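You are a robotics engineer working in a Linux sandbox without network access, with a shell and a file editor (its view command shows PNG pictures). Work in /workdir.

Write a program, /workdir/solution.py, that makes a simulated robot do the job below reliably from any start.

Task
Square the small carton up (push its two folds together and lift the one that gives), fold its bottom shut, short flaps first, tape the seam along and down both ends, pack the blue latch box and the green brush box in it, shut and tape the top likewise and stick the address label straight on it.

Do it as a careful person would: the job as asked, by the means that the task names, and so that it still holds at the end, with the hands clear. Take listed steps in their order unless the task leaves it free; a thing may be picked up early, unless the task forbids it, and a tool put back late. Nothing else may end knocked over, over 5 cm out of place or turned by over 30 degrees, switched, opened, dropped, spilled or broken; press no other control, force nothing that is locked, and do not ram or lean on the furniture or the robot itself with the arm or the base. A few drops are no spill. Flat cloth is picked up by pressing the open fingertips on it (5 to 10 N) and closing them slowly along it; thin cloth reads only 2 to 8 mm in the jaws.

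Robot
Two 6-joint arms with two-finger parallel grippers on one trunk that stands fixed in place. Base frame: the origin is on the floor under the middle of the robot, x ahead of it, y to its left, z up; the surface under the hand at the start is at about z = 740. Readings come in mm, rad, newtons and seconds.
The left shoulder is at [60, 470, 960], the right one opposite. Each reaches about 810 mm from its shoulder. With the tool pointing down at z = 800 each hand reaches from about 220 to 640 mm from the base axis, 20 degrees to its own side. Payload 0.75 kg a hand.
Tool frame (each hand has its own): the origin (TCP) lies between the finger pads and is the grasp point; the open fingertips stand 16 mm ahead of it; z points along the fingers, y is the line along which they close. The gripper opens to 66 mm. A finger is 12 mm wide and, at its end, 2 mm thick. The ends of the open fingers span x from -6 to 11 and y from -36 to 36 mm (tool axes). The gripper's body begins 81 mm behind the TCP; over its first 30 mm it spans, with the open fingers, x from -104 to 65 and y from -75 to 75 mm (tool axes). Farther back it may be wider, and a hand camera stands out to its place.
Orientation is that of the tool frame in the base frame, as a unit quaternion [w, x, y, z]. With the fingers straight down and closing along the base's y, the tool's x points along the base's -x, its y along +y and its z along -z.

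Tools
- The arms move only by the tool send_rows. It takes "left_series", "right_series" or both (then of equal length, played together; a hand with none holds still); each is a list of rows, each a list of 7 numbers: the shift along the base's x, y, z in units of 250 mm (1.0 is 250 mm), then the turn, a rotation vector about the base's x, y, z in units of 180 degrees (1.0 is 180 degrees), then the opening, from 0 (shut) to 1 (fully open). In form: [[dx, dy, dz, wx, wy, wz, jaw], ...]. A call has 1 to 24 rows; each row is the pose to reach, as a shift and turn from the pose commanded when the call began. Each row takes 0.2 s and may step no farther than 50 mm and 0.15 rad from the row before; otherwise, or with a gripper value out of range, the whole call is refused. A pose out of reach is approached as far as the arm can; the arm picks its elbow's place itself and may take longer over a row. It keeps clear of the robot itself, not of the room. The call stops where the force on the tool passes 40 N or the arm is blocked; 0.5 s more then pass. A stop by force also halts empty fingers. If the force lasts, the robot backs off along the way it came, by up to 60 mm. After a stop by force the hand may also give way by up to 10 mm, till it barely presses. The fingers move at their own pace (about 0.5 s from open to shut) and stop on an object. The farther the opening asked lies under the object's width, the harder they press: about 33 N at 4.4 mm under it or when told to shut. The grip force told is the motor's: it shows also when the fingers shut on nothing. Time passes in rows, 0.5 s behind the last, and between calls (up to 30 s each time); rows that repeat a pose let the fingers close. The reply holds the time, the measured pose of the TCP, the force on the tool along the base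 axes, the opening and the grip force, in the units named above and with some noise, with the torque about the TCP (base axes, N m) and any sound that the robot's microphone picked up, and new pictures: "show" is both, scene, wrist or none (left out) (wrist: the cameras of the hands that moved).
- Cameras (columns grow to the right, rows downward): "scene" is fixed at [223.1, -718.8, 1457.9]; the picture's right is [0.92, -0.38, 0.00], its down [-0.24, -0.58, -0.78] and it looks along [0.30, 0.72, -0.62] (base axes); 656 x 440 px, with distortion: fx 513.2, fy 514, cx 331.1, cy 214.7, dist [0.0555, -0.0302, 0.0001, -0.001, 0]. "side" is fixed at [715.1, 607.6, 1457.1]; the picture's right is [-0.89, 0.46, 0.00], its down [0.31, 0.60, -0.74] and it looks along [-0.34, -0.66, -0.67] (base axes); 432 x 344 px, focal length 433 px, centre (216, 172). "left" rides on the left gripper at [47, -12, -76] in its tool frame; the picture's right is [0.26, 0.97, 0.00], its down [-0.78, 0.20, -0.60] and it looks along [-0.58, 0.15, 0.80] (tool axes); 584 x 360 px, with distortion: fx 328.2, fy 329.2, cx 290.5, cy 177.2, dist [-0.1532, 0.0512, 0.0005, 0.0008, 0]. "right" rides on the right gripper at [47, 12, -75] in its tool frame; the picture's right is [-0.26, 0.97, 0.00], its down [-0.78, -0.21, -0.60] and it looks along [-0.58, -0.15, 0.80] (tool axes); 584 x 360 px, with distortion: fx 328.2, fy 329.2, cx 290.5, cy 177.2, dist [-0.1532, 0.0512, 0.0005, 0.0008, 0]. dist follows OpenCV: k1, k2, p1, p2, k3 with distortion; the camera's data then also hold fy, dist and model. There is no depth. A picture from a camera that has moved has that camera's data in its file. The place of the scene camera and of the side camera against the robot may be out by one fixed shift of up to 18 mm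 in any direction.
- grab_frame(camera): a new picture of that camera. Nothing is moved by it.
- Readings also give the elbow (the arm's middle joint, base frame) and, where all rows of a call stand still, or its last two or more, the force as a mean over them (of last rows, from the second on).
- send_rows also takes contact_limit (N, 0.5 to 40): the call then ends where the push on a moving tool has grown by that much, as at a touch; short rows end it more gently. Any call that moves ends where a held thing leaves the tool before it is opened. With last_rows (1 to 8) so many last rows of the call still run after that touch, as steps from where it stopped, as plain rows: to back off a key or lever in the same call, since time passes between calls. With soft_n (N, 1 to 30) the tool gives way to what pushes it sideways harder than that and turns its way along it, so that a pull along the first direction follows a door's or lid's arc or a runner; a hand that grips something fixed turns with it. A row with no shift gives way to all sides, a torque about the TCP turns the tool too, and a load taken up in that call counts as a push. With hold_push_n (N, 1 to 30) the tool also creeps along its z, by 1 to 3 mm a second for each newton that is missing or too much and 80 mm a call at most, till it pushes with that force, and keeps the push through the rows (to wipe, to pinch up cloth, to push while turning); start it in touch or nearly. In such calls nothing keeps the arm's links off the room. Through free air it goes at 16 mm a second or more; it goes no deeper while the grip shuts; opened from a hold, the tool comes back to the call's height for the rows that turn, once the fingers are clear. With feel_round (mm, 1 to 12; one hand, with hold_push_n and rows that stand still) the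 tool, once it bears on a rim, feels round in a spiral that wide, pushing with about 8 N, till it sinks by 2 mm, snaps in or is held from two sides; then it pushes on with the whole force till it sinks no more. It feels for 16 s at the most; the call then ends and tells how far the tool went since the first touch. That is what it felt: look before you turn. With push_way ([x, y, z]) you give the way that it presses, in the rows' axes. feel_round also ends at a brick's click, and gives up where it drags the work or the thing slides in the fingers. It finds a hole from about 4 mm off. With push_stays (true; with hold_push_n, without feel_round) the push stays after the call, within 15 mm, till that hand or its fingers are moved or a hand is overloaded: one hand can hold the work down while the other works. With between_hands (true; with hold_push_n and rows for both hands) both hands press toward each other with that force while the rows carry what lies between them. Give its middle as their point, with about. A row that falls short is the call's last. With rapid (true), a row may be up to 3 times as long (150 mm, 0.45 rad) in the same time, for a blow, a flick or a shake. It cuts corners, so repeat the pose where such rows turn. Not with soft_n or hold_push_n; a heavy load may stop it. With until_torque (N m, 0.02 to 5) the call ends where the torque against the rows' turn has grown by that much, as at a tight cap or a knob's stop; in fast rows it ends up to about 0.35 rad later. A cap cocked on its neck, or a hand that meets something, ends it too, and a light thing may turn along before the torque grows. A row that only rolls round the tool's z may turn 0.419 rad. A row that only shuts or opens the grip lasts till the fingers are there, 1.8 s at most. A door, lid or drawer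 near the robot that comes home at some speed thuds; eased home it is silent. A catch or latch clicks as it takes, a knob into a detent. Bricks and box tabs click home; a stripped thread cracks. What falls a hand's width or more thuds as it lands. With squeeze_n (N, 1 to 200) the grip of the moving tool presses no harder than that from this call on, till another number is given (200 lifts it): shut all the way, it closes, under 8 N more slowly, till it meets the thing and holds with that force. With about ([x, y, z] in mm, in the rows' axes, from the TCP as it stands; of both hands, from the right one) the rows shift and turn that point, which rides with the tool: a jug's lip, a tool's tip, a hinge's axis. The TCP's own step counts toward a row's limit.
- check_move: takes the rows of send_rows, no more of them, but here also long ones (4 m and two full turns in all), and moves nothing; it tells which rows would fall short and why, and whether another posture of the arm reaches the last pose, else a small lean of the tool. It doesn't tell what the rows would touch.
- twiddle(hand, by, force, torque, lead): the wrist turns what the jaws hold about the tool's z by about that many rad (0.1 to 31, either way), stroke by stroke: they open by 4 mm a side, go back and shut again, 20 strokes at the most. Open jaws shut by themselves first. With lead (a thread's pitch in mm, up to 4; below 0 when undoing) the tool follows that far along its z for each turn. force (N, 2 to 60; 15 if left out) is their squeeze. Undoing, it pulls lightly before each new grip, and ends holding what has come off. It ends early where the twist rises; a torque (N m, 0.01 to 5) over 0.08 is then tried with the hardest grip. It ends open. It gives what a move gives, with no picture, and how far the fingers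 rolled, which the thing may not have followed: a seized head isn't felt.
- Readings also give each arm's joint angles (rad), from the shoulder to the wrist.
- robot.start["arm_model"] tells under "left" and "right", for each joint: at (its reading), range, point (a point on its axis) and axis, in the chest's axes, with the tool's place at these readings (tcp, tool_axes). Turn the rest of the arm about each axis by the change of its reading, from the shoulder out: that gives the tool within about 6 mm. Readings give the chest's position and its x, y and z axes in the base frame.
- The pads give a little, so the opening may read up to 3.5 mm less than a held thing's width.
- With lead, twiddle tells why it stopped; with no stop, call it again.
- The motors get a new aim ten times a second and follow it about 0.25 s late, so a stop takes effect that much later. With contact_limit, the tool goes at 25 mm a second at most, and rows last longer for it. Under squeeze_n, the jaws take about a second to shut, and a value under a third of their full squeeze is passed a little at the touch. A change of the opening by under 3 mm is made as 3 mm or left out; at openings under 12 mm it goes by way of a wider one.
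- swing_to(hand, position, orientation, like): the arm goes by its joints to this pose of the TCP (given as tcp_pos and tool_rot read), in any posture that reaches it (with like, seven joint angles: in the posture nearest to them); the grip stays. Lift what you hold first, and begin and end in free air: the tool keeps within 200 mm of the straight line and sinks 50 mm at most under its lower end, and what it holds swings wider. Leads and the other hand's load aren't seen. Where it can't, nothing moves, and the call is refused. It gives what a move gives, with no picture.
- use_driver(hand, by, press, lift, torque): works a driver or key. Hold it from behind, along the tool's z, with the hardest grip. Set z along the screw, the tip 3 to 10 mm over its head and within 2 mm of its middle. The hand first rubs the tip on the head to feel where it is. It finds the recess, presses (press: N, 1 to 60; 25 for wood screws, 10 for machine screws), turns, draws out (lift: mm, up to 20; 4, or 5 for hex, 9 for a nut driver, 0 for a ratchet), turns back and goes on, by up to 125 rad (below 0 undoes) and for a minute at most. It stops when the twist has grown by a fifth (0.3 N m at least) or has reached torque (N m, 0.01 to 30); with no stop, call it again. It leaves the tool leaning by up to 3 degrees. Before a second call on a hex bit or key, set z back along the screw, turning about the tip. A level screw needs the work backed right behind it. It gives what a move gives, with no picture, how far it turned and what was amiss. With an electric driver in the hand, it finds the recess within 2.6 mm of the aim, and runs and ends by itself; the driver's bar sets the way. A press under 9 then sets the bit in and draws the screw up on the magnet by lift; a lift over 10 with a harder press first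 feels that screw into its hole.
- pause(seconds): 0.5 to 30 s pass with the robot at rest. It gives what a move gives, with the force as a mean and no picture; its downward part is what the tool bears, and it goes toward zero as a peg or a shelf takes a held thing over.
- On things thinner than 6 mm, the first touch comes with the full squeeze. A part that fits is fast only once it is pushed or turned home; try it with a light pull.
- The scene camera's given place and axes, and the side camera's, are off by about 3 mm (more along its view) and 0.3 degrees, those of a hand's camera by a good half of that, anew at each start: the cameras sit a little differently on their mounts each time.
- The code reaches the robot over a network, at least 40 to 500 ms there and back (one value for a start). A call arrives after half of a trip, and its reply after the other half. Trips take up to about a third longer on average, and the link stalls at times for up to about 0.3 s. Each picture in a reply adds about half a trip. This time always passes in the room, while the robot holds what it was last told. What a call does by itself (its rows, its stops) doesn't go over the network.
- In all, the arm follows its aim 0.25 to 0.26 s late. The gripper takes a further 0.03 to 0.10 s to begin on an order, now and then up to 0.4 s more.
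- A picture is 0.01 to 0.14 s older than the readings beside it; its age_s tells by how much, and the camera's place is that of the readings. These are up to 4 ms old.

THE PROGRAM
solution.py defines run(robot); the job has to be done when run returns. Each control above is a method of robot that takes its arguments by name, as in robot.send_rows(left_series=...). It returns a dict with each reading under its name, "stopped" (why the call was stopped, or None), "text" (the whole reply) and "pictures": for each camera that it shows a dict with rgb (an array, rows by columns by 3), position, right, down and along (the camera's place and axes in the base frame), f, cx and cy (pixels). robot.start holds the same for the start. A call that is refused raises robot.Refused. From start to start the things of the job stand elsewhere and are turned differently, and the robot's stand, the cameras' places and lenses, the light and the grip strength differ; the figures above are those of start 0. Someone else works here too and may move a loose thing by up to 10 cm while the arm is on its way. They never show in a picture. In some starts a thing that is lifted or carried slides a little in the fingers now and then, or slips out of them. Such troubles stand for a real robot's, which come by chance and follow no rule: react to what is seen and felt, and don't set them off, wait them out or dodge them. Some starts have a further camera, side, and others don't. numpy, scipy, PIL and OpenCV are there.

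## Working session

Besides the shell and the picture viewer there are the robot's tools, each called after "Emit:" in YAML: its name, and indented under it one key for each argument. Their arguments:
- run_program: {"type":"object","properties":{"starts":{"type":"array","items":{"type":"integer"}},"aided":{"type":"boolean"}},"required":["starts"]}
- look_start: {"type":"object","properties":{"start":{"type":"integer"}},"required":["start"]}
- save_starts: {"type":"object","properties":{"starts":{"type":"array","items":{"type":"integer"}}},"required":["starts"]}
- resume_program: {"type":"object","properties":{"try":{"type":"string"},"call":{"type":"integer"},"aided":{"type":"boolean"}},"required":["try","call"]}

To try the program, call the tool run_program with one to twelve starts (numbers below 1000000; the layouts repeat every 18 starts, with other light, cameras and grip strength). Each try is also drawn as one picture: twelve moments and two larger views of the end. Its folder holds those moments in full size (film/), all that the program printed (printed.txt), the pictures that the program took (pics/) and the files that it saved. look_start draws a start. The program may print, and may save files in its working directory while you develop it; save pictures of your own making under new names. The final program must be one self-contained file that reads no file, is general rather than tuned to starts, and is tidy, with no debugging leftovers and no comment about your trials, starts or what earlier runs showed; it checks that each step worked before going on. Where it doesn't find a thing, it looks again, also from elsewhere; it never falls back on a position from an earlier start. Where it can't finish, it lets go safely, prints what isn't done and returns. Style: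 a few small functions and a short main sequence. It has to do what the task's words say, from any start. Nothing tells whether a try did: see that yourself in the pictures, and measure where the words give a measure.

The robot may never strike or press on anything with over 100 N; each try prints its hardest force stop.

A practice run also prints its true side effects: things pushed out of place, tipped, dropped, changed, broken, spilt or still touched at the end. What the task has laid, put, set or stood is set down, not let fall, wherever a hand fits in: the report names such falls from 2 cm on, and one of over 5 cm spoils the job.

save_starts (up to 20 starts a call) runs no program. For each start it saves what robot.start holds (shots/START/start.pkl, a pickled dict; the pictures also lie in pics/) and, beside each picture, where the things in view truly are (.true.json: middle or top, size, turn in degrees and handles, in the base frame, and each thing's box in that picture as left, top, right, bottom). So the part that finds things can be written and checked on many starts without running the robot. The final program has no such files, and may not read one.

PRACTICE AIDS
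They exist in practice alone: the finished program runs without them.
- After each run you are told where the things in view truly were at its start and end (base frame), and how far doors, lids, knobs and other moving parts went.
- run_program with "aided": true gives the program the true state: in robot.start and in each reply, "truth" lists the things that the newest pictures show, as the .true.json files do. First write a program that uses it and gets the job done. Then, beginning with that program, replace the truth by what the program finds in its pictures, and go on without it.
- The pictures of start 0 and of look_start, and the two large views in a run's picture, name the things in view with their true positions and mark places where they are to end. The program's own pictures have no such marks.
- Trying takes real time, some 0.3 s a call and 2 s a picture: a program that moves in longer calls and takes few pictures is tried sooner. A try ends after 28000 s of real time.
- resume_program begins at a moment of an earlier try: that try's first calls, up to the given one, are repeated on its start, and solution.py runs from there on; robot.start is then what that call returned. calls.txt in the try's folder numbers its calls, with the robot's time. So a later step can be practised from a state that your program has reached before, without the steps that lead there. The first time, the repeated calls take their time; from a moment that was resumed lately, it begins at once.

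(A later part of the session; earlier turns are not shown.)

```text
truly, parts that move: small carton back wall turns from 90 (shut) to 0 (open) degrees: 178 at the start, 45 to 178 on the way, 91.5 at the end; small carton back top flap turns from 90 (shut) to 0 (open) degrees: 0 at the start, -67.8 to 90.5 on the way, 90.5 at the end; small carton back bottom flap turns from 90 (shut) to 0 (open) degrees: 0 at the start, -68.6 to 90.5 on the way, 90 at the end; small carton left wall turns from 90 (shut) to 0 (open) degrees: 2 at the start, 2 to 135 on the way, 88.5 at the end; small carton left top flap turns from 90 (shut) to 0 (open) degrees: 0 at the start, 0 to 163.6 on the way, 95.2 at the end; small carton front top flap turns from 90 (shut) to 0 (open) degrees: 0 at the start, -68.9 to 90.6 on the way, 90.2 at the end; small carton left bottom flap turns from 90 (shut) to 0 (open) degrees: 0 at the start, 0 to 164.5 on the way, 89.7 at the end; small carton front bottom flap turns from 90 (shut) to 0 (open) degrees: 0 at the start, -66.4 to 90.6 on the way, 89.9 at the end
The carton is packed, taped and labelled.

start 260: the program ran to its end; ended at 1388 s after 509 calls; force stops 0; side effects: none; picture: runs/078_start260/film.png
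truly, at the start (base frame, mm): small carton middle [467.0, -36.0, 742.0], turned -80.0 degrees; blue latch box middle [465.0, 303.0, 760.0], turned 170.0 degrees; small carton inside top [423.0, -43.0, 818.0], turned -80.0 degrees; green brush box middle [332.0, 185.0, 756.0], turned 129.0 degrees; address label middle [636.0, 162.0, 815.0], turned -85.0 degrees; small carton left bottom flap middle [377.0, -16.0, 748.0], turned to 0.0 degrees (shut 90.0, open 0.0); small carton front bottom flap middle [379.0, -51.0, 742.0], turned to 0.0 degrees (shut 90.0, open 0.0); small carton back bottom flap middle [406.0, -199.0, 751.0], turned to 0.0 degrees (shut 90.0, open 0.0); small carton left wall middle [461.0, -1.0, 748.0], turned to 2.0 degrees (shut 90.0, open 0.0); small carton back wall middle [493.0, -183.0, 751.0], turned to 178.0 degrees (shut 90.0, open 0.0); label feeder middle [662.0, 165.0, 777.0], turned -85.0 degrees; small carton left top flap middle [544.0, 14.0, 748.0], turned to 0.0 degrees (shut 90.0, open 0.0); small carton front top flap middle [554.0, -20.0, 742.0], turned to 0.0 degrees (shut 90.0, open 0.0); small carton back top flap middle [581.0, -167.0, 751.0], turned to 0.0 degrees (shut 90.0, open 0.0)
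truly, at the end (base frame, mm): small carton middle [347.0, -150.0, 793.0], turned 135.0 degrees; small carton inside top [402.0, -96.0, 748.0], turned 135.0 degrees; green brush box middle [372.0, -117.0, 763.0], turned -136.0 degrees; address label middle [429.0, -70.0, 846.0], turned -135.0 degrees; small carton front top flap middle [374.0, -123.0, 843.0], turned to 90.1 degrees (shut 90.0, open 0.0); small carton left top flap middle [450.0, -147.0, 835.0], turned to 96.3 degrees (shut 90.0, open 0.0); yellow tape gun middle [494.0, -468.0, 769.0], turned -10.0 degrees; small carton left wall middle [478.0, -173.0, 792.0], turned to 87.5 degrees (shut 90.0, open 0.0); small carton back top flap middle [425.0, -64.0, 843.0], turned to 90.4 degrees (shut 90.0, open 0.0); small carton front bottom flap middle [374.0, -123.0, 742.0], turned to 89.9 degrees (shut 90.0, open 0.0); small carton left bottom flap middle [450.0, -147.0, 746.0], turned to 89.7 degrees (shut 90.0, open 0.0); small carton right top flap middle [349.0, -40.0, 836.0], turned to 94.3 degrees (shut 90.0, open 0.0); small carton right wall middle [321.0, -14.0, 792.0], turned to 87.5 degrees (shut 90.0, open 0.0); small carton back wall middle [452.0, -37.0, 792.0], turned to 92.5 degrees (shut 90.0, open 0.0); small carton back bottom flap middle [425.0, -64.0, 742.0], turned to 89.9 degrees (shut 90.0, open 0.0)
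truly, parts that move: small carton left bottom flap turns from 90 (shut) to 0 (open) degrees: 0 at the start, 0 to 166.4 on the way, 89.7 at the end; small carton front bottom flap turns from 90 (shut) to 0 (open) degrees: 0 at the start, -66.8 to 90.5 on the way, 89.9 at the end; small carton back bottom flap turns from 90 (shut) to 0 (open) degrees: 0 at the start, -68 to 90.4 on the way, 89.9 at the end; small carton left wall turns from 90 (shut) to 0 (open) degrees: 2 at the start, 2 to 135 on the way, 87.5 at the end; small carton back wall turns from 90 (shut) to 0 (open) degrees: 178 at the start, 45 to 178 on the way, 92.5 at the end; small carton left top flap turns from 90 (shut) to 0 (open) degrees: 0 at the start, 0 to 166.1 on the way, 96.3 at the end; small carton front top flap turns from 90 (shut) to 0 (open) degrees: 0 at the start, -68.5 to 90.5 on the way, 90.1 at the end; small carton back top flap turns from 90 (shut) to 0 (open) degrees: 0 at the start, -67.2 to 90.4 on the way, 90.4 at the end
The carton is packed, taped and labelled.

start 261: the program ran to its end; ended at 1485 s after 547 calls; force stops 0; side effects: none; picture: runs/078_start261/film.png
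truly, at the start (base frame, mm): small carton middle [545.0, -159.0, 742.0], turned -91.0 degrees; blue latch box middle [340.0, -35.0, 760.0], turned -87.0 degrees; small carton inside top [500.0, -158.0, 818.0], turned -91.0 degrees; green brush box middle [430.0, 59.0, 756.0], turned 145.0 degrees; address label middle [579.0, 115.0, 815.0], turned -65.0 degrees; label feeder middle [603.0, 126.0, 777.0], turned -65.0 degrees; small carton left bottom flap middle [461.0, -122.0, 748.0], turned to 0.0 degrees (shut 90.0, open 0.0); small carton front bottom flap middle [456.0, -157.0, 742.0], turned to 0.0 degrees (shut 90.0, open 0.0); small carton back bottom flap middle [453.0, -307.0, 751.0], turned to 0.0 degrees (shut 90.0, open 0.0); small carton left wall middle [546.0, -124.0, 748.0], turned to 2.0 degrees (shut 90.0, open 0.0); small carton right bottom flap middle [456.0, -342.0, 744.0], turned to -0.0 degrees (shut 90.0, open 0.0); small carton back wall middle [542.0, -309.0, 751.0], turned to 178.0 degrees (shut 90.0, open 0.0); small carton left top flap middle [630.0, -125.0, 748.0], turned to 0.0 degrees (shut 90.0, open 0.0); small carton right wall middle [541.0, -344.0, 744.0], turned to 2.0 degrees (shut 90.0, open 0.0)
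truly, at the end (base frame, mm): small carton middle [342.0, -156.0, 793.0], turned 136.0 degrees; blue latch box middle [416.0, -73.0, 767.0], turned -135.0 degrees; small carton inside top [395.0, -100.0, 748.0], turned 136.0 degrees; green brush box middle [366.0, -122.0, 763.0], turned -133.0 degrees; address label middle [421.0, -71.0, 845.0], turned -134.0 degrees; small carton front top flap middle [369.0, -128.0, 843.0], turned to 90.1 degrees (shut 90.0, open 0.0); small carton left top flap middle [445.0, -150.0, 836.0], turned to 94.7 degrees (shut 90.0, open 0.0); small carton left wall middle [474.0, -175.0, 792.0], turned to 87.5 degrees (shut 90.0, open 0.0); small carton back top flap middle [417.0, -68.0, 843.0], turned to 90.4 degrees (shut 90.0, open 0.0); small carton front bottom flap middle [369.0, -128.0, 742.0], turned to 89.9 degrees (shut 90.0, open 0.0); small carton right top flap middle [341.0, -46.0, 837.0], turned to 94.0 degrees (shut 90.0, open 0.0); small carton left bottom flap middle [445.0, -150.0, 746.0], turned to 89.7 degrees (shut 90.0, open 0.0); yellow tape gun middle [513.0, -549.0, 769.0], turned -8.0 degrees; small carton right wall middle [312.0, -21.0, 792.0], turned to 87.5 degrees (shut 90.0, open 0.0); small carton back wall middle [444.0, -40.0, 792.0], turned to 92.5 degrees (shut 90.0, open 0.0); small carton back bottom flap middle [417.0, -68.0, 742.0], turned to 89.9 degrees (shut 90.0, open 0.0)
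truly, parts that move: small carton left bottom flap turns from 90 (shut) to 0 (open) degrees: 0 at the start, 0 to 163.7 on the way, 89.7 at the end; small carton front bottom flap turns from 90 (shut) to 0 (open) degrees: 0 at the start, -66.9 to 90.5 on the way, 89.9 at the end; small carton back bottom flap turns from 90 (shut) to 0 (open) degrees: 0 at the start, -67.3 to 90.4 on the way, 89.9 at the end; small carton left wall turns from 90 (shut) to 0 (open) degrees: 2 at the start, 2 to 135 on the way, 87.5 at the end; small carton right bottom flap turns from 90 (shut) to 0 (open) degrees: -0 at the start, -4.5 to 161.8 on the way, 89.7 at the end; small carton back wall turns from 90 (shut) to 0 (open) degrees: 178 at the start, 45 to 178 on the way, 92.5 at the end; small carton left top flap turns from 90 (shut) to 0 (open) degrees: 0 at the start, 0 to 164.5 on the way, 94.7 at the end; small carton right wall turns from 90 (shut) to 0 (open) degrees: 2 at the start, 2 to 135 on the way, 87.5 at the end
The carton is packed, taped and labelled.

start 262: the program ran to its end; ended at 1388 s after 541 calls; force stops 0; side effects: none; picture: runs/078_start262/film.png
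truly, at the start (base frame, mm): small carton middle [513.0, -249.0, 742.0], turned -102.0 degrees; blue latch box middle [389.0, -13.0, 760.0], turned -90.0 degrees; small carton inside top [469.0, -239.0, 818.0], turned -102.0 degrees; green brush box middle [334.0, 149.0, 756.0], turned -67.0 degrees; address label middle [535.0, 50.0, 815.0], turned -120.0 degrees; small carton back wall middle [481.0, -395.0, 751.0], turned to 178.0 degrees (shut 90.0, open 0.0); small carton back bottom flap middle [394.0, -376.0, 751.0], turned to 0.0 degrees (shut 90.0, open 0.0); small carton front bottom flap middle [426.0, -230.0, 742.0], turned to 0.0 degrees (shut 90.0, open 0.0); small carton left wall middle [520.0, -214.0, 748.0], turned to 2.0 degrees (shut 90.0, open 0.0); small carton left bottom flap middle [437.0, -196.0, 748.0], turned to 0.0 degrees (shut 90.0, open 0.0); small carton right wall middle [473.0, -430.0, 744.0], turned to 2.0 degrees (shut 90.0, open 0.0); small carton right bottom flap middle [390.0, -411.0, 744.0], turned to -0.0 degrees (shut 90.0, open 0.0); small carton back top flap middle [568.0, -414.0, 751.0], turned to 0.0 degrees (shut 90.0, open 0.0); small carton front top flap middle [599.0, -267.0, 742.0], turned to 0.0 degrees (shut 90.0, open 0.0); small carton left top flap middle [603.0, -232.0, 748.0], turned to 0.0 degrees (shut 90.0, open 0.0); small carton right top flap middle [556.0, -447.0, 744.0], turned to -0.0 degrees (shut 90.0, open 0.0)
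truly, at the end (base frame, mm): small carton middle [331.0, -164.0, 793.0], turned 135.0 degrees; blue latch box middle [404.0, -83.0, 767.0], turned -137.0 degrees; small carton inside top [385.0, -110.0, 748.0], turned 135.0 degrees; green brush box middle [356.0, -134.0, 763.0], turned 44.0 degrees; address label middle [413.0, -90.0, 845.0], turned -135.0 degrees; small carton front top flap middle [358.0, -137.0, 843.0], turned to 90.2 degrees (shut 90.0, open 0.0); small carton left top flap middle [434.0, -162.0, 836.0], turned to 94.5 degrees (shut 90.0, open 0.0); small carton left wall middle [462.0, -188.0, 792.0], turned to 87.5 degrees (shut 90.0, open 0.0); small carton back top flap middle [409.0, -79.0, 843.0], turned to 90.4 degrees (shut 90.0, open 0.0); small carton left bottom flap middle [434.0, -162.0, 745.0], turned to 89.7 degrees (shut 90.0, open 0.0); small carton front bottom flap middle [358.0, -137.0, 742.0], turned to 89.9 degrees (shut 90.0, open 0.0); small carton right top flap middle [333.0, -54.0, 837.0], turned to 93.7 degrees (shut 90.0, open 0.0); small carton back wall middle [436.0, -52.0, 792.0], turned to 92.5 degrees (shut 90.0, open 0.0); small carton right wall middle [305.0, -28.0, 792.0], turned to 87.5 degrees (shut 90.0, open 0.0); small carton back bottom flap middle [408.0, -79.0, 742.0], turned to 90.0 degrees (shut 90.0, open 0.0)
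truly, parts that move: small carton back wall turns from 90 (shut) to 0 (open) degrees: 178 at the start, 45 to 178 on the way, 92.5 at the end; small carton back bottom flap turns from 90 (shut) to 0 (open) degrees: 0 at the start, -68.4 to 90.4 on the way, 90 at the end; small carton front bottom flap turns from 90 (shut) to 0 (open) degrees: 0 at the start, -67 to 90.4 on the way, 89.9 at the end; small carton left wall turns from 90 (shut) to 0 (open) degrees: 2 at the start, 2 to 135 on the way, 87.5 at the end; small carton left bottom flap turns from 90 (shut) to 0 (open) degrees: 0 at the start, 0 to 163.1 on the way, 89.7 at the end; small carton right wall turns from 90 (shut) to 0 (open) degrees: 2 at the start, 2 to 135 on the way, 87.5 at the end; small carton right bottom flap turns from 90 (shut) to 0 (open) degrees: -0 at the start, -4.1 to 159.6 on the way, 89.7 at the end; small carton back top flap turns from 90 (shut) to 0 (open) degrees: 0 at the start, -66.3 to 90.4 on the way, 90.4 at the end
The carton is packed, taped and labelled.

start 263: the program ran to its end; ended at 1310 s after 523 calls; force stops 0; side effects: none; picture: runs/078_start263/film.png
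truly, at the start (base frame, mm): small carton middle [425.0, -144.0, 742.0], turned -80.0 degrees; blue latch box middle [419.0, 52.0, 760.0], turned 96.0 degrees; small carton inside top [381.0, -151.0, 818.0], turned -80.0 degrees; green brush box middle [424.0, 195.0, 756.0], turned -162.0 degrees; address label middle [604.0, 221.0, 815.0], turned -104.0 degrees; small carton left bottom flap middle [335.0, -124.0, 748.0], turned to 0.0 degrees (shut 90.0, open 0.0); small carton front bottom flap middle [337.0, -159.0, 742.0], turned to 0.0 degrees (shut 90.0, open 0.0); small carton left wall middle [419.0, -109.0, 748.0], turned to 2.0 degrees (shut 90.0, open 0.0); small carton back bottom flap middle [362.0, -307.0, 751.0], turned to 0.0 degrees (shut 90.0, open 0.0); small carton left top flap middle [502.0, -95.0, 748.0], turned to 0.0 degrees (shut 90.0, open 0.0); small carton back wall middle [450.0, -292.0, 751.0], turned to 178.0 degrees (shut 90.0, open 0.0); small carton front top flap middle [512.0, -129.0, 742.0], turned to 0.0 degrees (shut 90.0, open 0.0); small carton back top flap middle [537.0, -276.0, 751.0], turned to 0.0 degrees (shut 90.0, open 0.0); label feeder middle [629.0, 215.0, 777.0], turned -104.0 degrees
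truly, at the end (base frame, mm): small carton middle [341.0, -154.0, 793.0], turned 134.0 degrees; blue latch box middle [421.0, -72.0, 767.0], turned 43.0 degrees; small carton inside top [396.0, -101.0, 748.0], turned 134.0 degrees; green brush box middle [367.0, -120.0, 763.0], turned -136.0 degrees; address label middle [422.0, -75.0, 846.0], turned -135.0 degrees; small carton front top flap middle [369.0, -128.0, 843.0], turned to 90.1 degrees (shut 90.0, open 0.0); small carton left top flap middle [445.0, -153.0, 837.0], turned to 93.6 degrees (shut 90.0, open 0.0); small carton left wall middle [472.0, -179.0, 792.0], turned to 87.8 degrees (shut 90.0, open 0.0); small carton back top flap middle [420.0, -70.0, 843.0], turned to 90.3 degrees (shut 90.0, open 0.0); yellow tape gun middle [526.0, -517.0, 769.0], turned 9.0 degrees; small carton front bottom flap middle [369.0, -128.0, 742.0], turned to 89.9 degrees (shut 90.0, open 0.0); small carton left bottom flap middle [445.0, -153.0, 746.0], turned to 89.7 degrees (shut 90.0, open 0.0); small carton right top flap middle [344.0, -45.0, 837.0], turned to 93.3 degrees (shut 90.0, open 0.0); small carton right wall middle [317.0, -18.0, 792.0], turned to 87.8 degrees (shut 90.0, open 0.0); small carton back wall middle [448.0, -43.0, 792.0], turned to 92.2 degrees (shut 90.0, open 0.0); small carton back bottom flap middle [420.0, -70.0, 742.0], turned to 89.9 degrees (shut 90.0, open 0.0)
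truly, parts that move: small carton left bottom flap turns from 90 (shut) to 0 (open) degrees: 0 at the start, 0 to 163.3 on the way, 89.7 at the end; small carton front bottom flap turns from 90 (shut) to 0 (open) degrees: 0 at the start, -64 to 90.5 on the way, 89.9 at the end; small carton left wall turns from 90 (shut) to 0 (open) degrees: 2 at the start, 2 to 135 on the way, 87.8 at the end; small carton back bottom flap turns from 90 (shut) to 0 (open) degrees: 0 at the start, -68 to 90.4 on the way, 89.9 at the end; small carton left top flap turns from 90 (shut) to 0 (open) degrees: 0 at the start, 0 to 161.9 on the way, 93.6 at the end; small carton back wall turns from 90 (shut) to 0 (open) degrees: 178 at the start, 45 to 178 on the way, 92.2 at the end; small carton front top flap turns from 90 (shut) to 0 (open) degrees: 0 at the start, -66.8 to 90.4 on the way, 90.1 at the end; small carton back top flap turns from 90 (shut) to 0 (open) degrees: 0 at the start, -64.5 to 90.4 on the way, 90.3 at the end
The carton is packed, taped and labelled.

start 264: the program ran to its end; ended at 1413 s after 552 calls; force stops 0; side effects: none; picture: runs/078_start264/film.png
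truly, at the start (base frame, mm): small carton middle [417.0, -164.0, 742.0], turned -89.0 degrees; blue latch box middle [308.0, 44.0, 760.0], turned 72.0 degrees; small carton inside top [373.0, -165.0, 818.0], turned -89.0 degrees; green brush box middle [350.0, 192.0, 756.0], turned -92.0 degrees; address label middle [544.0, 39.0, 815.0], turned -84.0 degrees; small carton back bottom flap middle [332.0, -316.0, 751.0], turned to 0.0 degrees (shut 90.0, open 0.0); small carton front bottom flap middle [329.0, -167.0, 742.0], turned to 0.0 degrees (shut 90.0, open 0.0); small carton left bottom flap middle [332.0, -131.0, 748.0], turned to 0.0 degrees (shut 90.0, open 0.0); small carton back wall middle [421.0, -314.0, 751.0], turned to 178.0 degrees (shut 90.0, open 0.0); small carton left wall middle [417.0, -129.0, 748.0], turned to 2.0 degrees (shut 90.0, open 0.0); small carton back top flap middle [510.0, -312.0, 751.0], turned to 0.0 degrees (shut 90.0, open 0.0); small carton front top flap middle [506.0, -162.0, 742.0], turned to 0.0 degrees (shut 90.0, open 0.0); small carton left top flap middle [502.0, -127.0, 748.0], turned to 0.0 degrees (shut 90.0, open 0.0); label feeder middle [570.0, 42.0, 777.0], turned -84.0 degrees; yellow tape gun middle [415.0, -555.0, 769.0], turned 10.0 degrees
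truly, at the end (base frame, mm): small carton middle [292.0, -191.0, 793.0], turned 134.0 degrees; blue latch box middle [365.0, -106.0, 767.0], turned -138.0 degrees; small carton inside top [347.0, -137.0, 748.0], turned 134.0 degrees; green brush box middle [315.0, -155.0, 763.0], turned 43.0 degrees; address label middle [375.0, -112.0, 845.0], turned -135.0 degrees; small carton left top flap middle [396.0, -188.0, 836.0], turned to 94.3 degrees (shut 90.0, open 0.0); small carton front top flap middle [319.0, -164.0, 843.0], turned to 90.1 degrees (shut 90.0, open 0.0); small carton left wall middle [423.0, -215.0, 792.0], turned to 87.7 degrees (shut 90.0, open 0.0); small carton back top flap middle [371.0, -106.0, 843.0], turned to 90.3 degrees (shut 90.0, open 0.0); small carton left bottom flap middle [395.0, -188.0, 746.0], turned to 89.7 degrees (shut 90.0, open 0.0); yellow tape gun middle [419.0, -558.0, 769.0], turned 10.0 degrees; small carton right top flap middle [294.0, -81.0, 837.0], turned to 93.4 degrees (shut 90.0, open 0.0); small carton front bottom flap middle [319.0, -164.0, 742.0], turned to 89.9 degrees (shut 90.0, open 0.0); small carton back wall middle [398.0, -79.0, 792.0], turned to 92.3 degrees (shut 90.0, open 0.0); small carton back bottom flap middle [370.0, -106.0, 742.0], turned to 89.9 degrees (shut 90.0, open 0.0); small carton right wall middle [267.0, -55.0, 792.0], turned to 87.7 degrees (shut 90.0, open 0.0)
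truly, parts that move: small carton back bottom flap turns from 90 (shut) to 0 (open) degrees: 0 at the start, -68.5 to 90.4 on the way, 89.9 at the end; small carton front bottom flap turns from 90 (shut) to 0 (open) degrees: 0 at the start, -67.6 to 90.5 on the way, 89.9 at the end; small carton left bottom flap turns from 90 (shut) to 0 (open) degrees: 0 at the start, 0 to 165.4 on the way, 89.7 at the end; small carton back wall turns from 90 (shut) to 0 (open) degrees: 178 at the start, 45 to 178 on the way, 92.3 at the end; small carton left wall turns from 90 (shut) to 0 (open) degrees: 2 at the start, 2 to 135 on the way, 87.7 at the end; small carton back top flap turns from 90 (shut) to 0 (open) degrees: 0 at the start, -67.1 to 90.4 on the way, 90.3 at the end; small carton front top flap turns from 90 (shut) to 0 (open) degrees: 0 at the start, -67.5 to 90.4 on the way, 90.1 at the end; small carton left top flap turns from 90 (shut) to 0 (open) degrees: 0 at the start, 0 to 163.9 on the way, 94.3 at the end
The carton is packed, taped and labelled.

start 265: the program ran to its end; ended at 1417 s after 541 calls; force stops 0; side effects: none; picture: runs/078_start265/film.png
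truly, at the start (base frame, mm): small carton middle [445.0, -55.0, 742.0], turned -90.0 degrees; blue latch box middle [562.0, 100.0, 760.0], turned -76.0 degrees; small carton inside top [400.0, -55.0, 818.0], turned -90.0 degrees; green brush box middle [321.0, 248.0, 756.0], turned -106.0 degrees; address label middle [550.0, 220.0, 815.0], turned -90.0 degrees; small carton back bottom flap middle [356.0, -205.0, 751.0], turned to 0.0 degrees (shut 90.0, open 0.0); label feeder middle [576.0, 220.0, 777.0], turned -90.0 degrees; small carton front bottom flap middle [356.0, -55.0, 742.0], turned to 0.0 degrees (shut 90.0, open 0.0); small carton left bottom flap middle [360.0, -20.0, 748.0], turned to 0.0 degrees (shut 90.0, open 0.0); small carton back wall middle [445.0, -205.0, 751.0], turned to 178.0 degrees (shut 90.0, open 0.0); small carton right bottom flap middle [360.0, -240.0, 744.0], turned to -0.0 degrees (shut 90.0, open 0.0); small carton left wall middle [445.0, -20.0, 748.0], turned to 2.0 degrees (shut 90.0, open 0.0); small carton right wall middle [445.0, -240.0, 744.0], turned to 2.0 degrees (shut 90.0, open 0.0); small carton back top flap middle [534.0, -205.0, 751.0], turned to 0.0 degrees (shut 90.0, open 0.0); small carton front top flap middle [534.0, -55.0, 742.0], turned to 0.0 degrees (shut 90.0, open 0.0); small carton left top flap middle [530.0, -20.0, 748.0], turned to 0.0 degrees (shut 90.0, open 0.0)
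truly, at the end (base frame, mm): small carton middle [346.0, -150.0, 793.0], turned 136.0 degrees; blue latch box middle [425.0, -71.0, 767.0], turned -135.0 degrees; small carton inside top [399.0, -95.0, 748.0], turned 136.0 degrees; green brush box middle [375.0, -121.0, 763.0], turned -135.0 degrees; address label middle [426.0, -75.0, 845.0], turned -134.0 degrees; small carton front top flap middle [372.0, -123.0, 843.0], turned to 90.3 degrees (shut 90.0, open 0.0); small carton left top flap middle [451.0, -146.0, 837.0], turned to 93.8 degrees (shut 90.0, open 0.0); yellow tape gun middle [472.0, -480.0, 769.0], turned 10.0 degrees; small carton left wall middle [478.0, -172.0, 792.0], turned to 88.7 degrees (shut 90.0, open 0.0); small carton back top flap middle [424.0, -65.0, 843.0], turned to 90.5 degrees (shut 90.0, open 0.0); small carton front bottom flap middle [372.0, -123.0, 742.0], turned to 89.9 degrees (shut 90.0, open 0.0); small carton left bottom flap middle [450.0, -146.0, 746.0], turned to 89.7 degrees (shut 90.0, open 0.0); label feeder middle [576.0, 220.0, 777.0], turned -90.0 degrees; small carton back wall middle [451.0, -38.0, 792.0], turned to 91.3 degrees (shut 90.0, open 0.0); small carton back bottom flap middle [424.0, -65.0, 742.0], turned to 89.9 degrees (shut 90.0, open 0.0)
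truly, parts that move: small carton back bottom flap turns from 90 (shut) to 0 (open) degrees: 0 at the start, -68.1 to 90.7 on the way, 89.9 at the end; small carton front bottom flap turns from 90 (shut) to 0 (open) degrees: 0 at the start, -64.8 to 90.6 on the way, 89.9 at the end; small carton left bottom flap turns from 90 (shut) to 0 (open) degrees: 0 at the start, 0 to 163.2 on the way, 89.7 at the end; small carton back wall turns from 90 (shut) to 0 (open) degrees: 178 at the start, 45 to 178 on the way, 91.3 at the end; small carton right bottom flap turns from 90 (shut) to 0 (open) degrees: -0 at the start, -4.4 to 161.7 on the way, 89.7 at the end; small carton left wall turns from 90 (shut) to 0 (open) degrees: 2 at the start, 2 to 135 on the way, 88.7 at the end; small carton right wall turns from 90 (shut) to 0 (open) degrees: 2 at the start, 2 to 135 on the way, 88.7 at the end; small carton back top flap turns from 90 (shut) to 0 (open) degrees: 0 at the start, -65.7 to 90.5 on the way, 90.5 at the end
The carton is packed, taped and labelled.

start 266: the program ran to its end; ended at 1357 s after 546 calls; force stops 0; side effects: none; picture: runs/078_start266/film.png
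truly, at the start (base frame, mm): small carton middle [407.0, -192.0, 742.0], turned -63.0 degrees; blue latch box middle [315.0, 27.0, 760.0], turned -166.0 degrees; small carton inside top [367.0, -213.0, 818.0], turned -63.0 degrees; green brush box middle [440.0, 23.0, 756.0], turned -16.0 degrees; address label middle [573.0, 47.0, 815.0], turned -113.0 degrees; small carton back wall middle [475.0, -325.0, 751.0], turned to 178.0 degrees (shut 90.0, open 0.0); small carton back bottom flap middle [396.0, -366.0, 751.0], turned to 0.0 degrees (shut 90.0, open 0.0); small carton right bottom flap middle [416.0, -396.0, 744.0], turned to -0.0 degrees (shut 90.0, open 0.0); small carton back top flap middle [554.0, -285.0, 751.0], turned to 0.0 degrees (shut 90.0, open 0.0); small carton front bottom flap middle [328.0, -233.0, 742.0], turned to 0.0 degrees (shut 90.0, open 0.0); small carton left wall middle [391.0, -161.0, 748.0], turned to 2.0 degrees (shut 90.0, open 0.0); small carton left bottom flap middle [315.0, -200.0, 748.0], turned to 0.0 degrees (shut 90.0, open 0.0); small carton front top flap middle [486.0, -151.0, 742.0], turned to 0.0 degrees (shut 90.0, open 0.0); small carton left top flap middle [466.0, -122.0, 748.0], turned to 0.0 degrees (shut 90.0, open 0.0); yellow tape gun middle [520.0, -548.0, 769.0], turned 21.0 degrees; carton leaflet middle [825.0, -336.0, 873.0], turned -90.0 degrees
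truly, at the end (base frame, mm): small carton middle [340.0, -148.0, 792.0], turned 134.0 degrees; blue latch box middle [419.0, -65.0, 767.0], turned -138.0 degrees; small carton inside top [395.0, -94.0, 748.0], turned 134.0 degrees; green brush box middle [366.0, -115.0, 763.0], turned 43.0 degrees; address label middle [422.0, -67.0, 845.0], turned -135.0 degrees; small carton front top flap middle [368.0, -121.0, 843.0], turned to 90.2 degrees (shut 90.0, open 0.0); small carton left top flap middle [444.0, -145.0, 836.0], turned to 94.5 degrees (shut 90.0, open 0.0); small carton left wall middle [472.0, -171.0, 792.0], turned to 87.7 degrees (shut 90.0, open 0.0); small carton back top flap middle [419.0, -63.0, 843.0], turned to 90.4 degrees (shut 90.0, open 0.0); small carton front bottom flap middle [368.0, -121.0, 742.0], turned to 90.0 degrees (shut 90.0, open 0.0); small carton left bottom flap middle [444.0, -145.0, 745.0], turned to 89.7 degrees (shut 90.0, open 0.0); small carton right top flap middle [342.0, -38.0, 837.0], turned to 93.6 degrees (shut 90.0, open 0.0); yellow tape gun middle [528.0, -552.0, 769.0], turned 21.0 degrees; small carton right wall middle [315.0, -12.0, 792.0], turned to 87.7 degrees (shut 90.0, open 0.0); small carton back wall middle [446.0, -36.0, 792.0], turned to 92.3 degrees (shut 90.0, open 0.0); small carton back bottom flap middle [419.0, -63.0, 742.0], turned to 90.0 degrees (shut 90.0, open 0.0)
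truly, parts that move: small carton back wall turns from 90 (shut) to 0 (open) degrees: 178 at the start, 45 to 178 on the way, 92.3 at the end; small carton back bottom flap turns from 90 (shut) to 0 (open) degrees: 0 at the start, -68.5 to 90.4 on the way, 90 at the end; small carton right bottom flap turns from 90 (shut) to 0 (open) degrees: -0 at the start, -5.3 to 160.7 on the way, 89.7 at the end; small carton back top flap turns from 90 (shut) to 0 (open) degrees: 0 at the start, -67.5 to 90.4 on the way, 90.4 at the end; small carton front bottom flap turns from 90 (shut) to 0 (open) degrees: 0 at the start, -66.8 to 90.5 on the way, 90 at the end; small carton left wall turns from 90 (shut) to 0 (open) degrees: 2 at the start, 2 to 135 on the way, 87.7 at the end; small carton left bottom flap turns from 90 (shut) to 0 (open) degrees: 0 at the start, 0 to 164.4 on the way, 89.7 at the end; small carton front top flap turns from 90 (shut) to 0 (open) degrees: 0 at the start, -67.6 to 90.5 on the way, 90.2 at the end
The carton is packed, taped and labelled.
```

```bash
cd /workdir; cmp solution.py runs/078_start257/solution.py && echo same; S=257,258,259,260,261,262,263,264,265,266; python3 tmp/tapes.py 078 $S 8 >/dev/null; cp tmp/a.png tmp/t.png; python3 tmp/lab.py 078 $S >/dev/null; cp tmp/a.png tmp/l.png; grep -n -i "open(\|truth\|pickle\|trial\|start [0-9]\|debug" solution.py | head; grep -n "^import\|^from" solution.py
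```

```text
same
2:import collections
3:import contextlib
4:import copy
5:import itertools
6:import math
8:import cv2
9:import numpy as np
10:from scipy.ndimage import map_coordinates
11:from scipy.optimize import least_squares
12:from scipy.spatial.transform import Rotation
```

View /workdir/tmp/t.png

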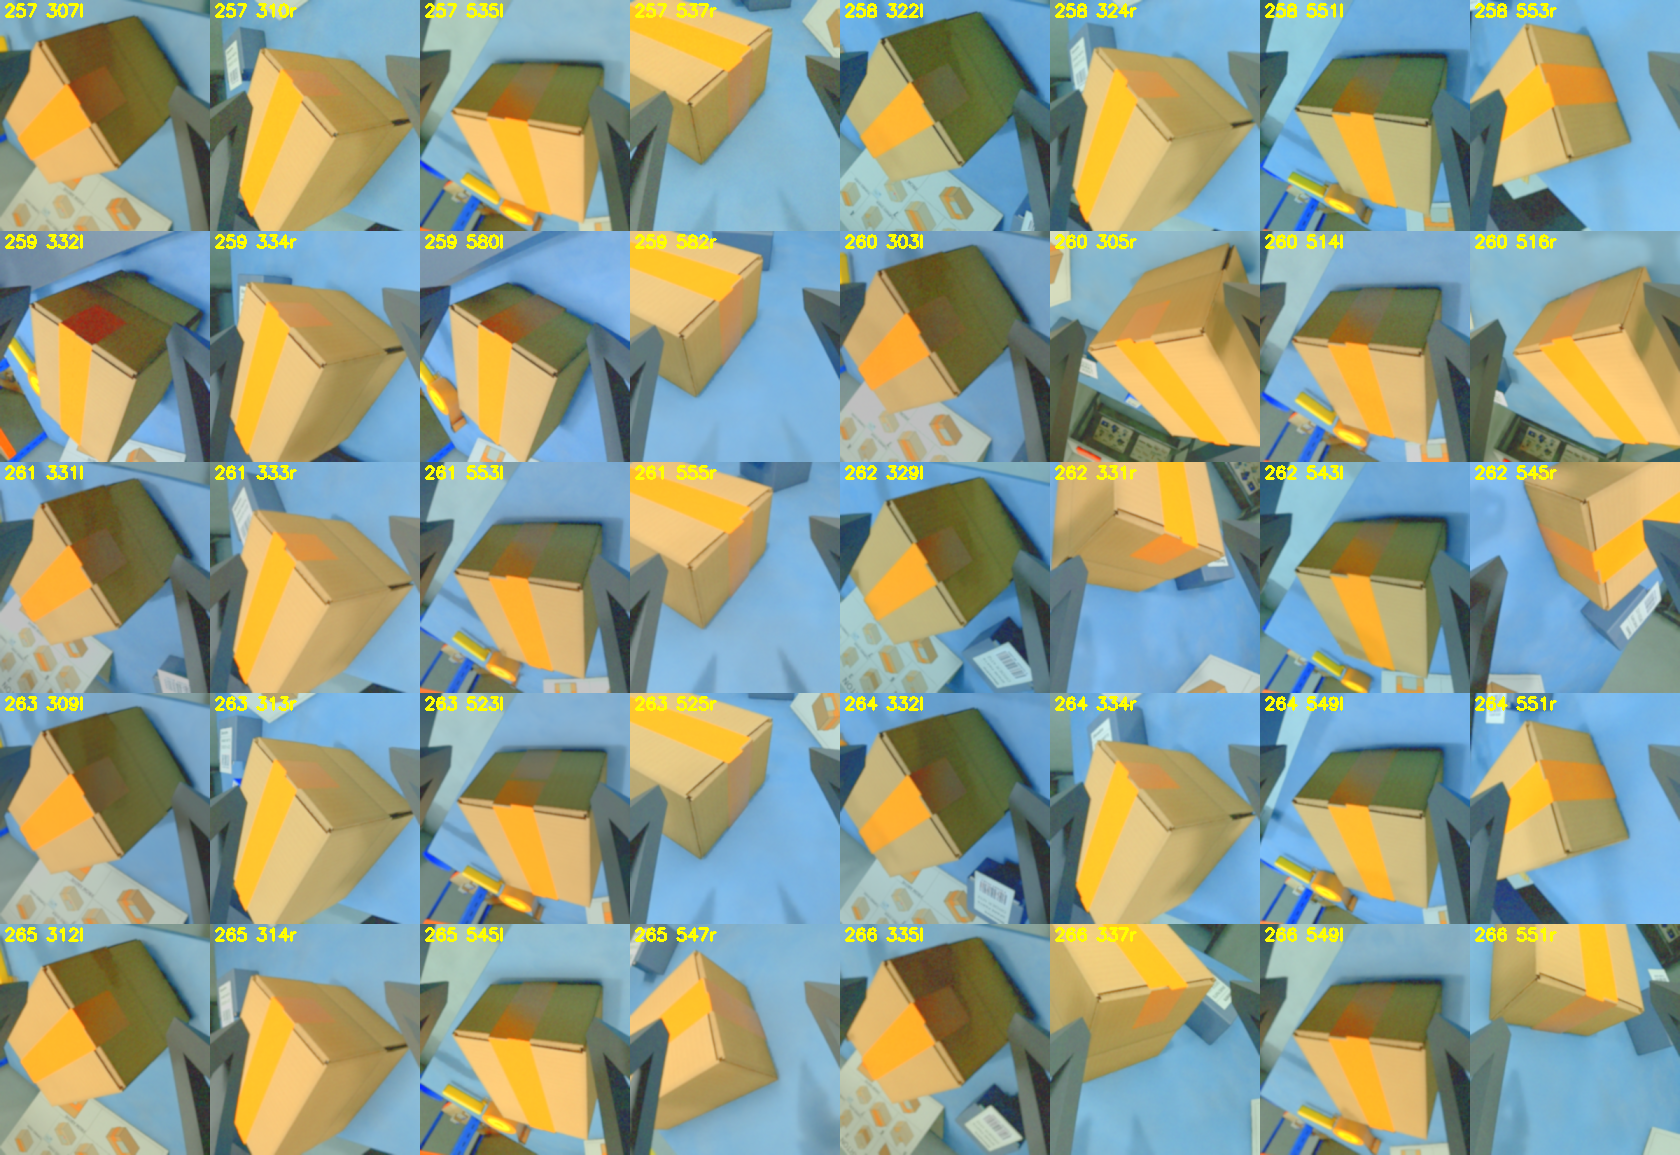

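View /workdir/tmp/l.png

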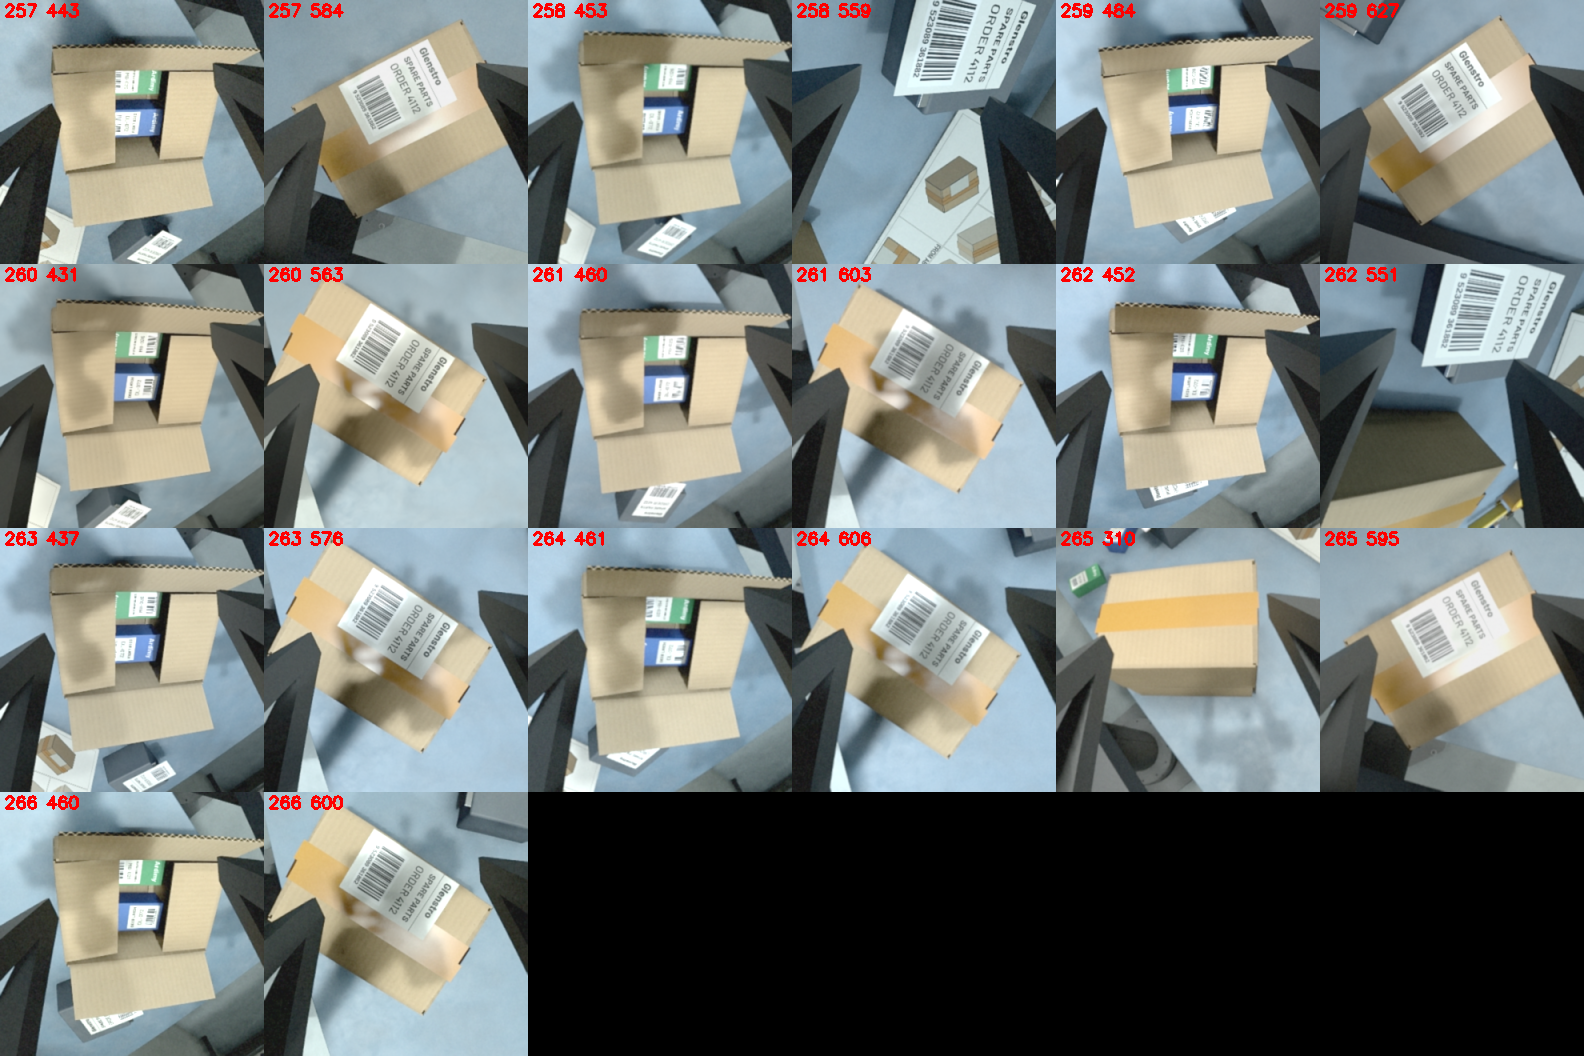

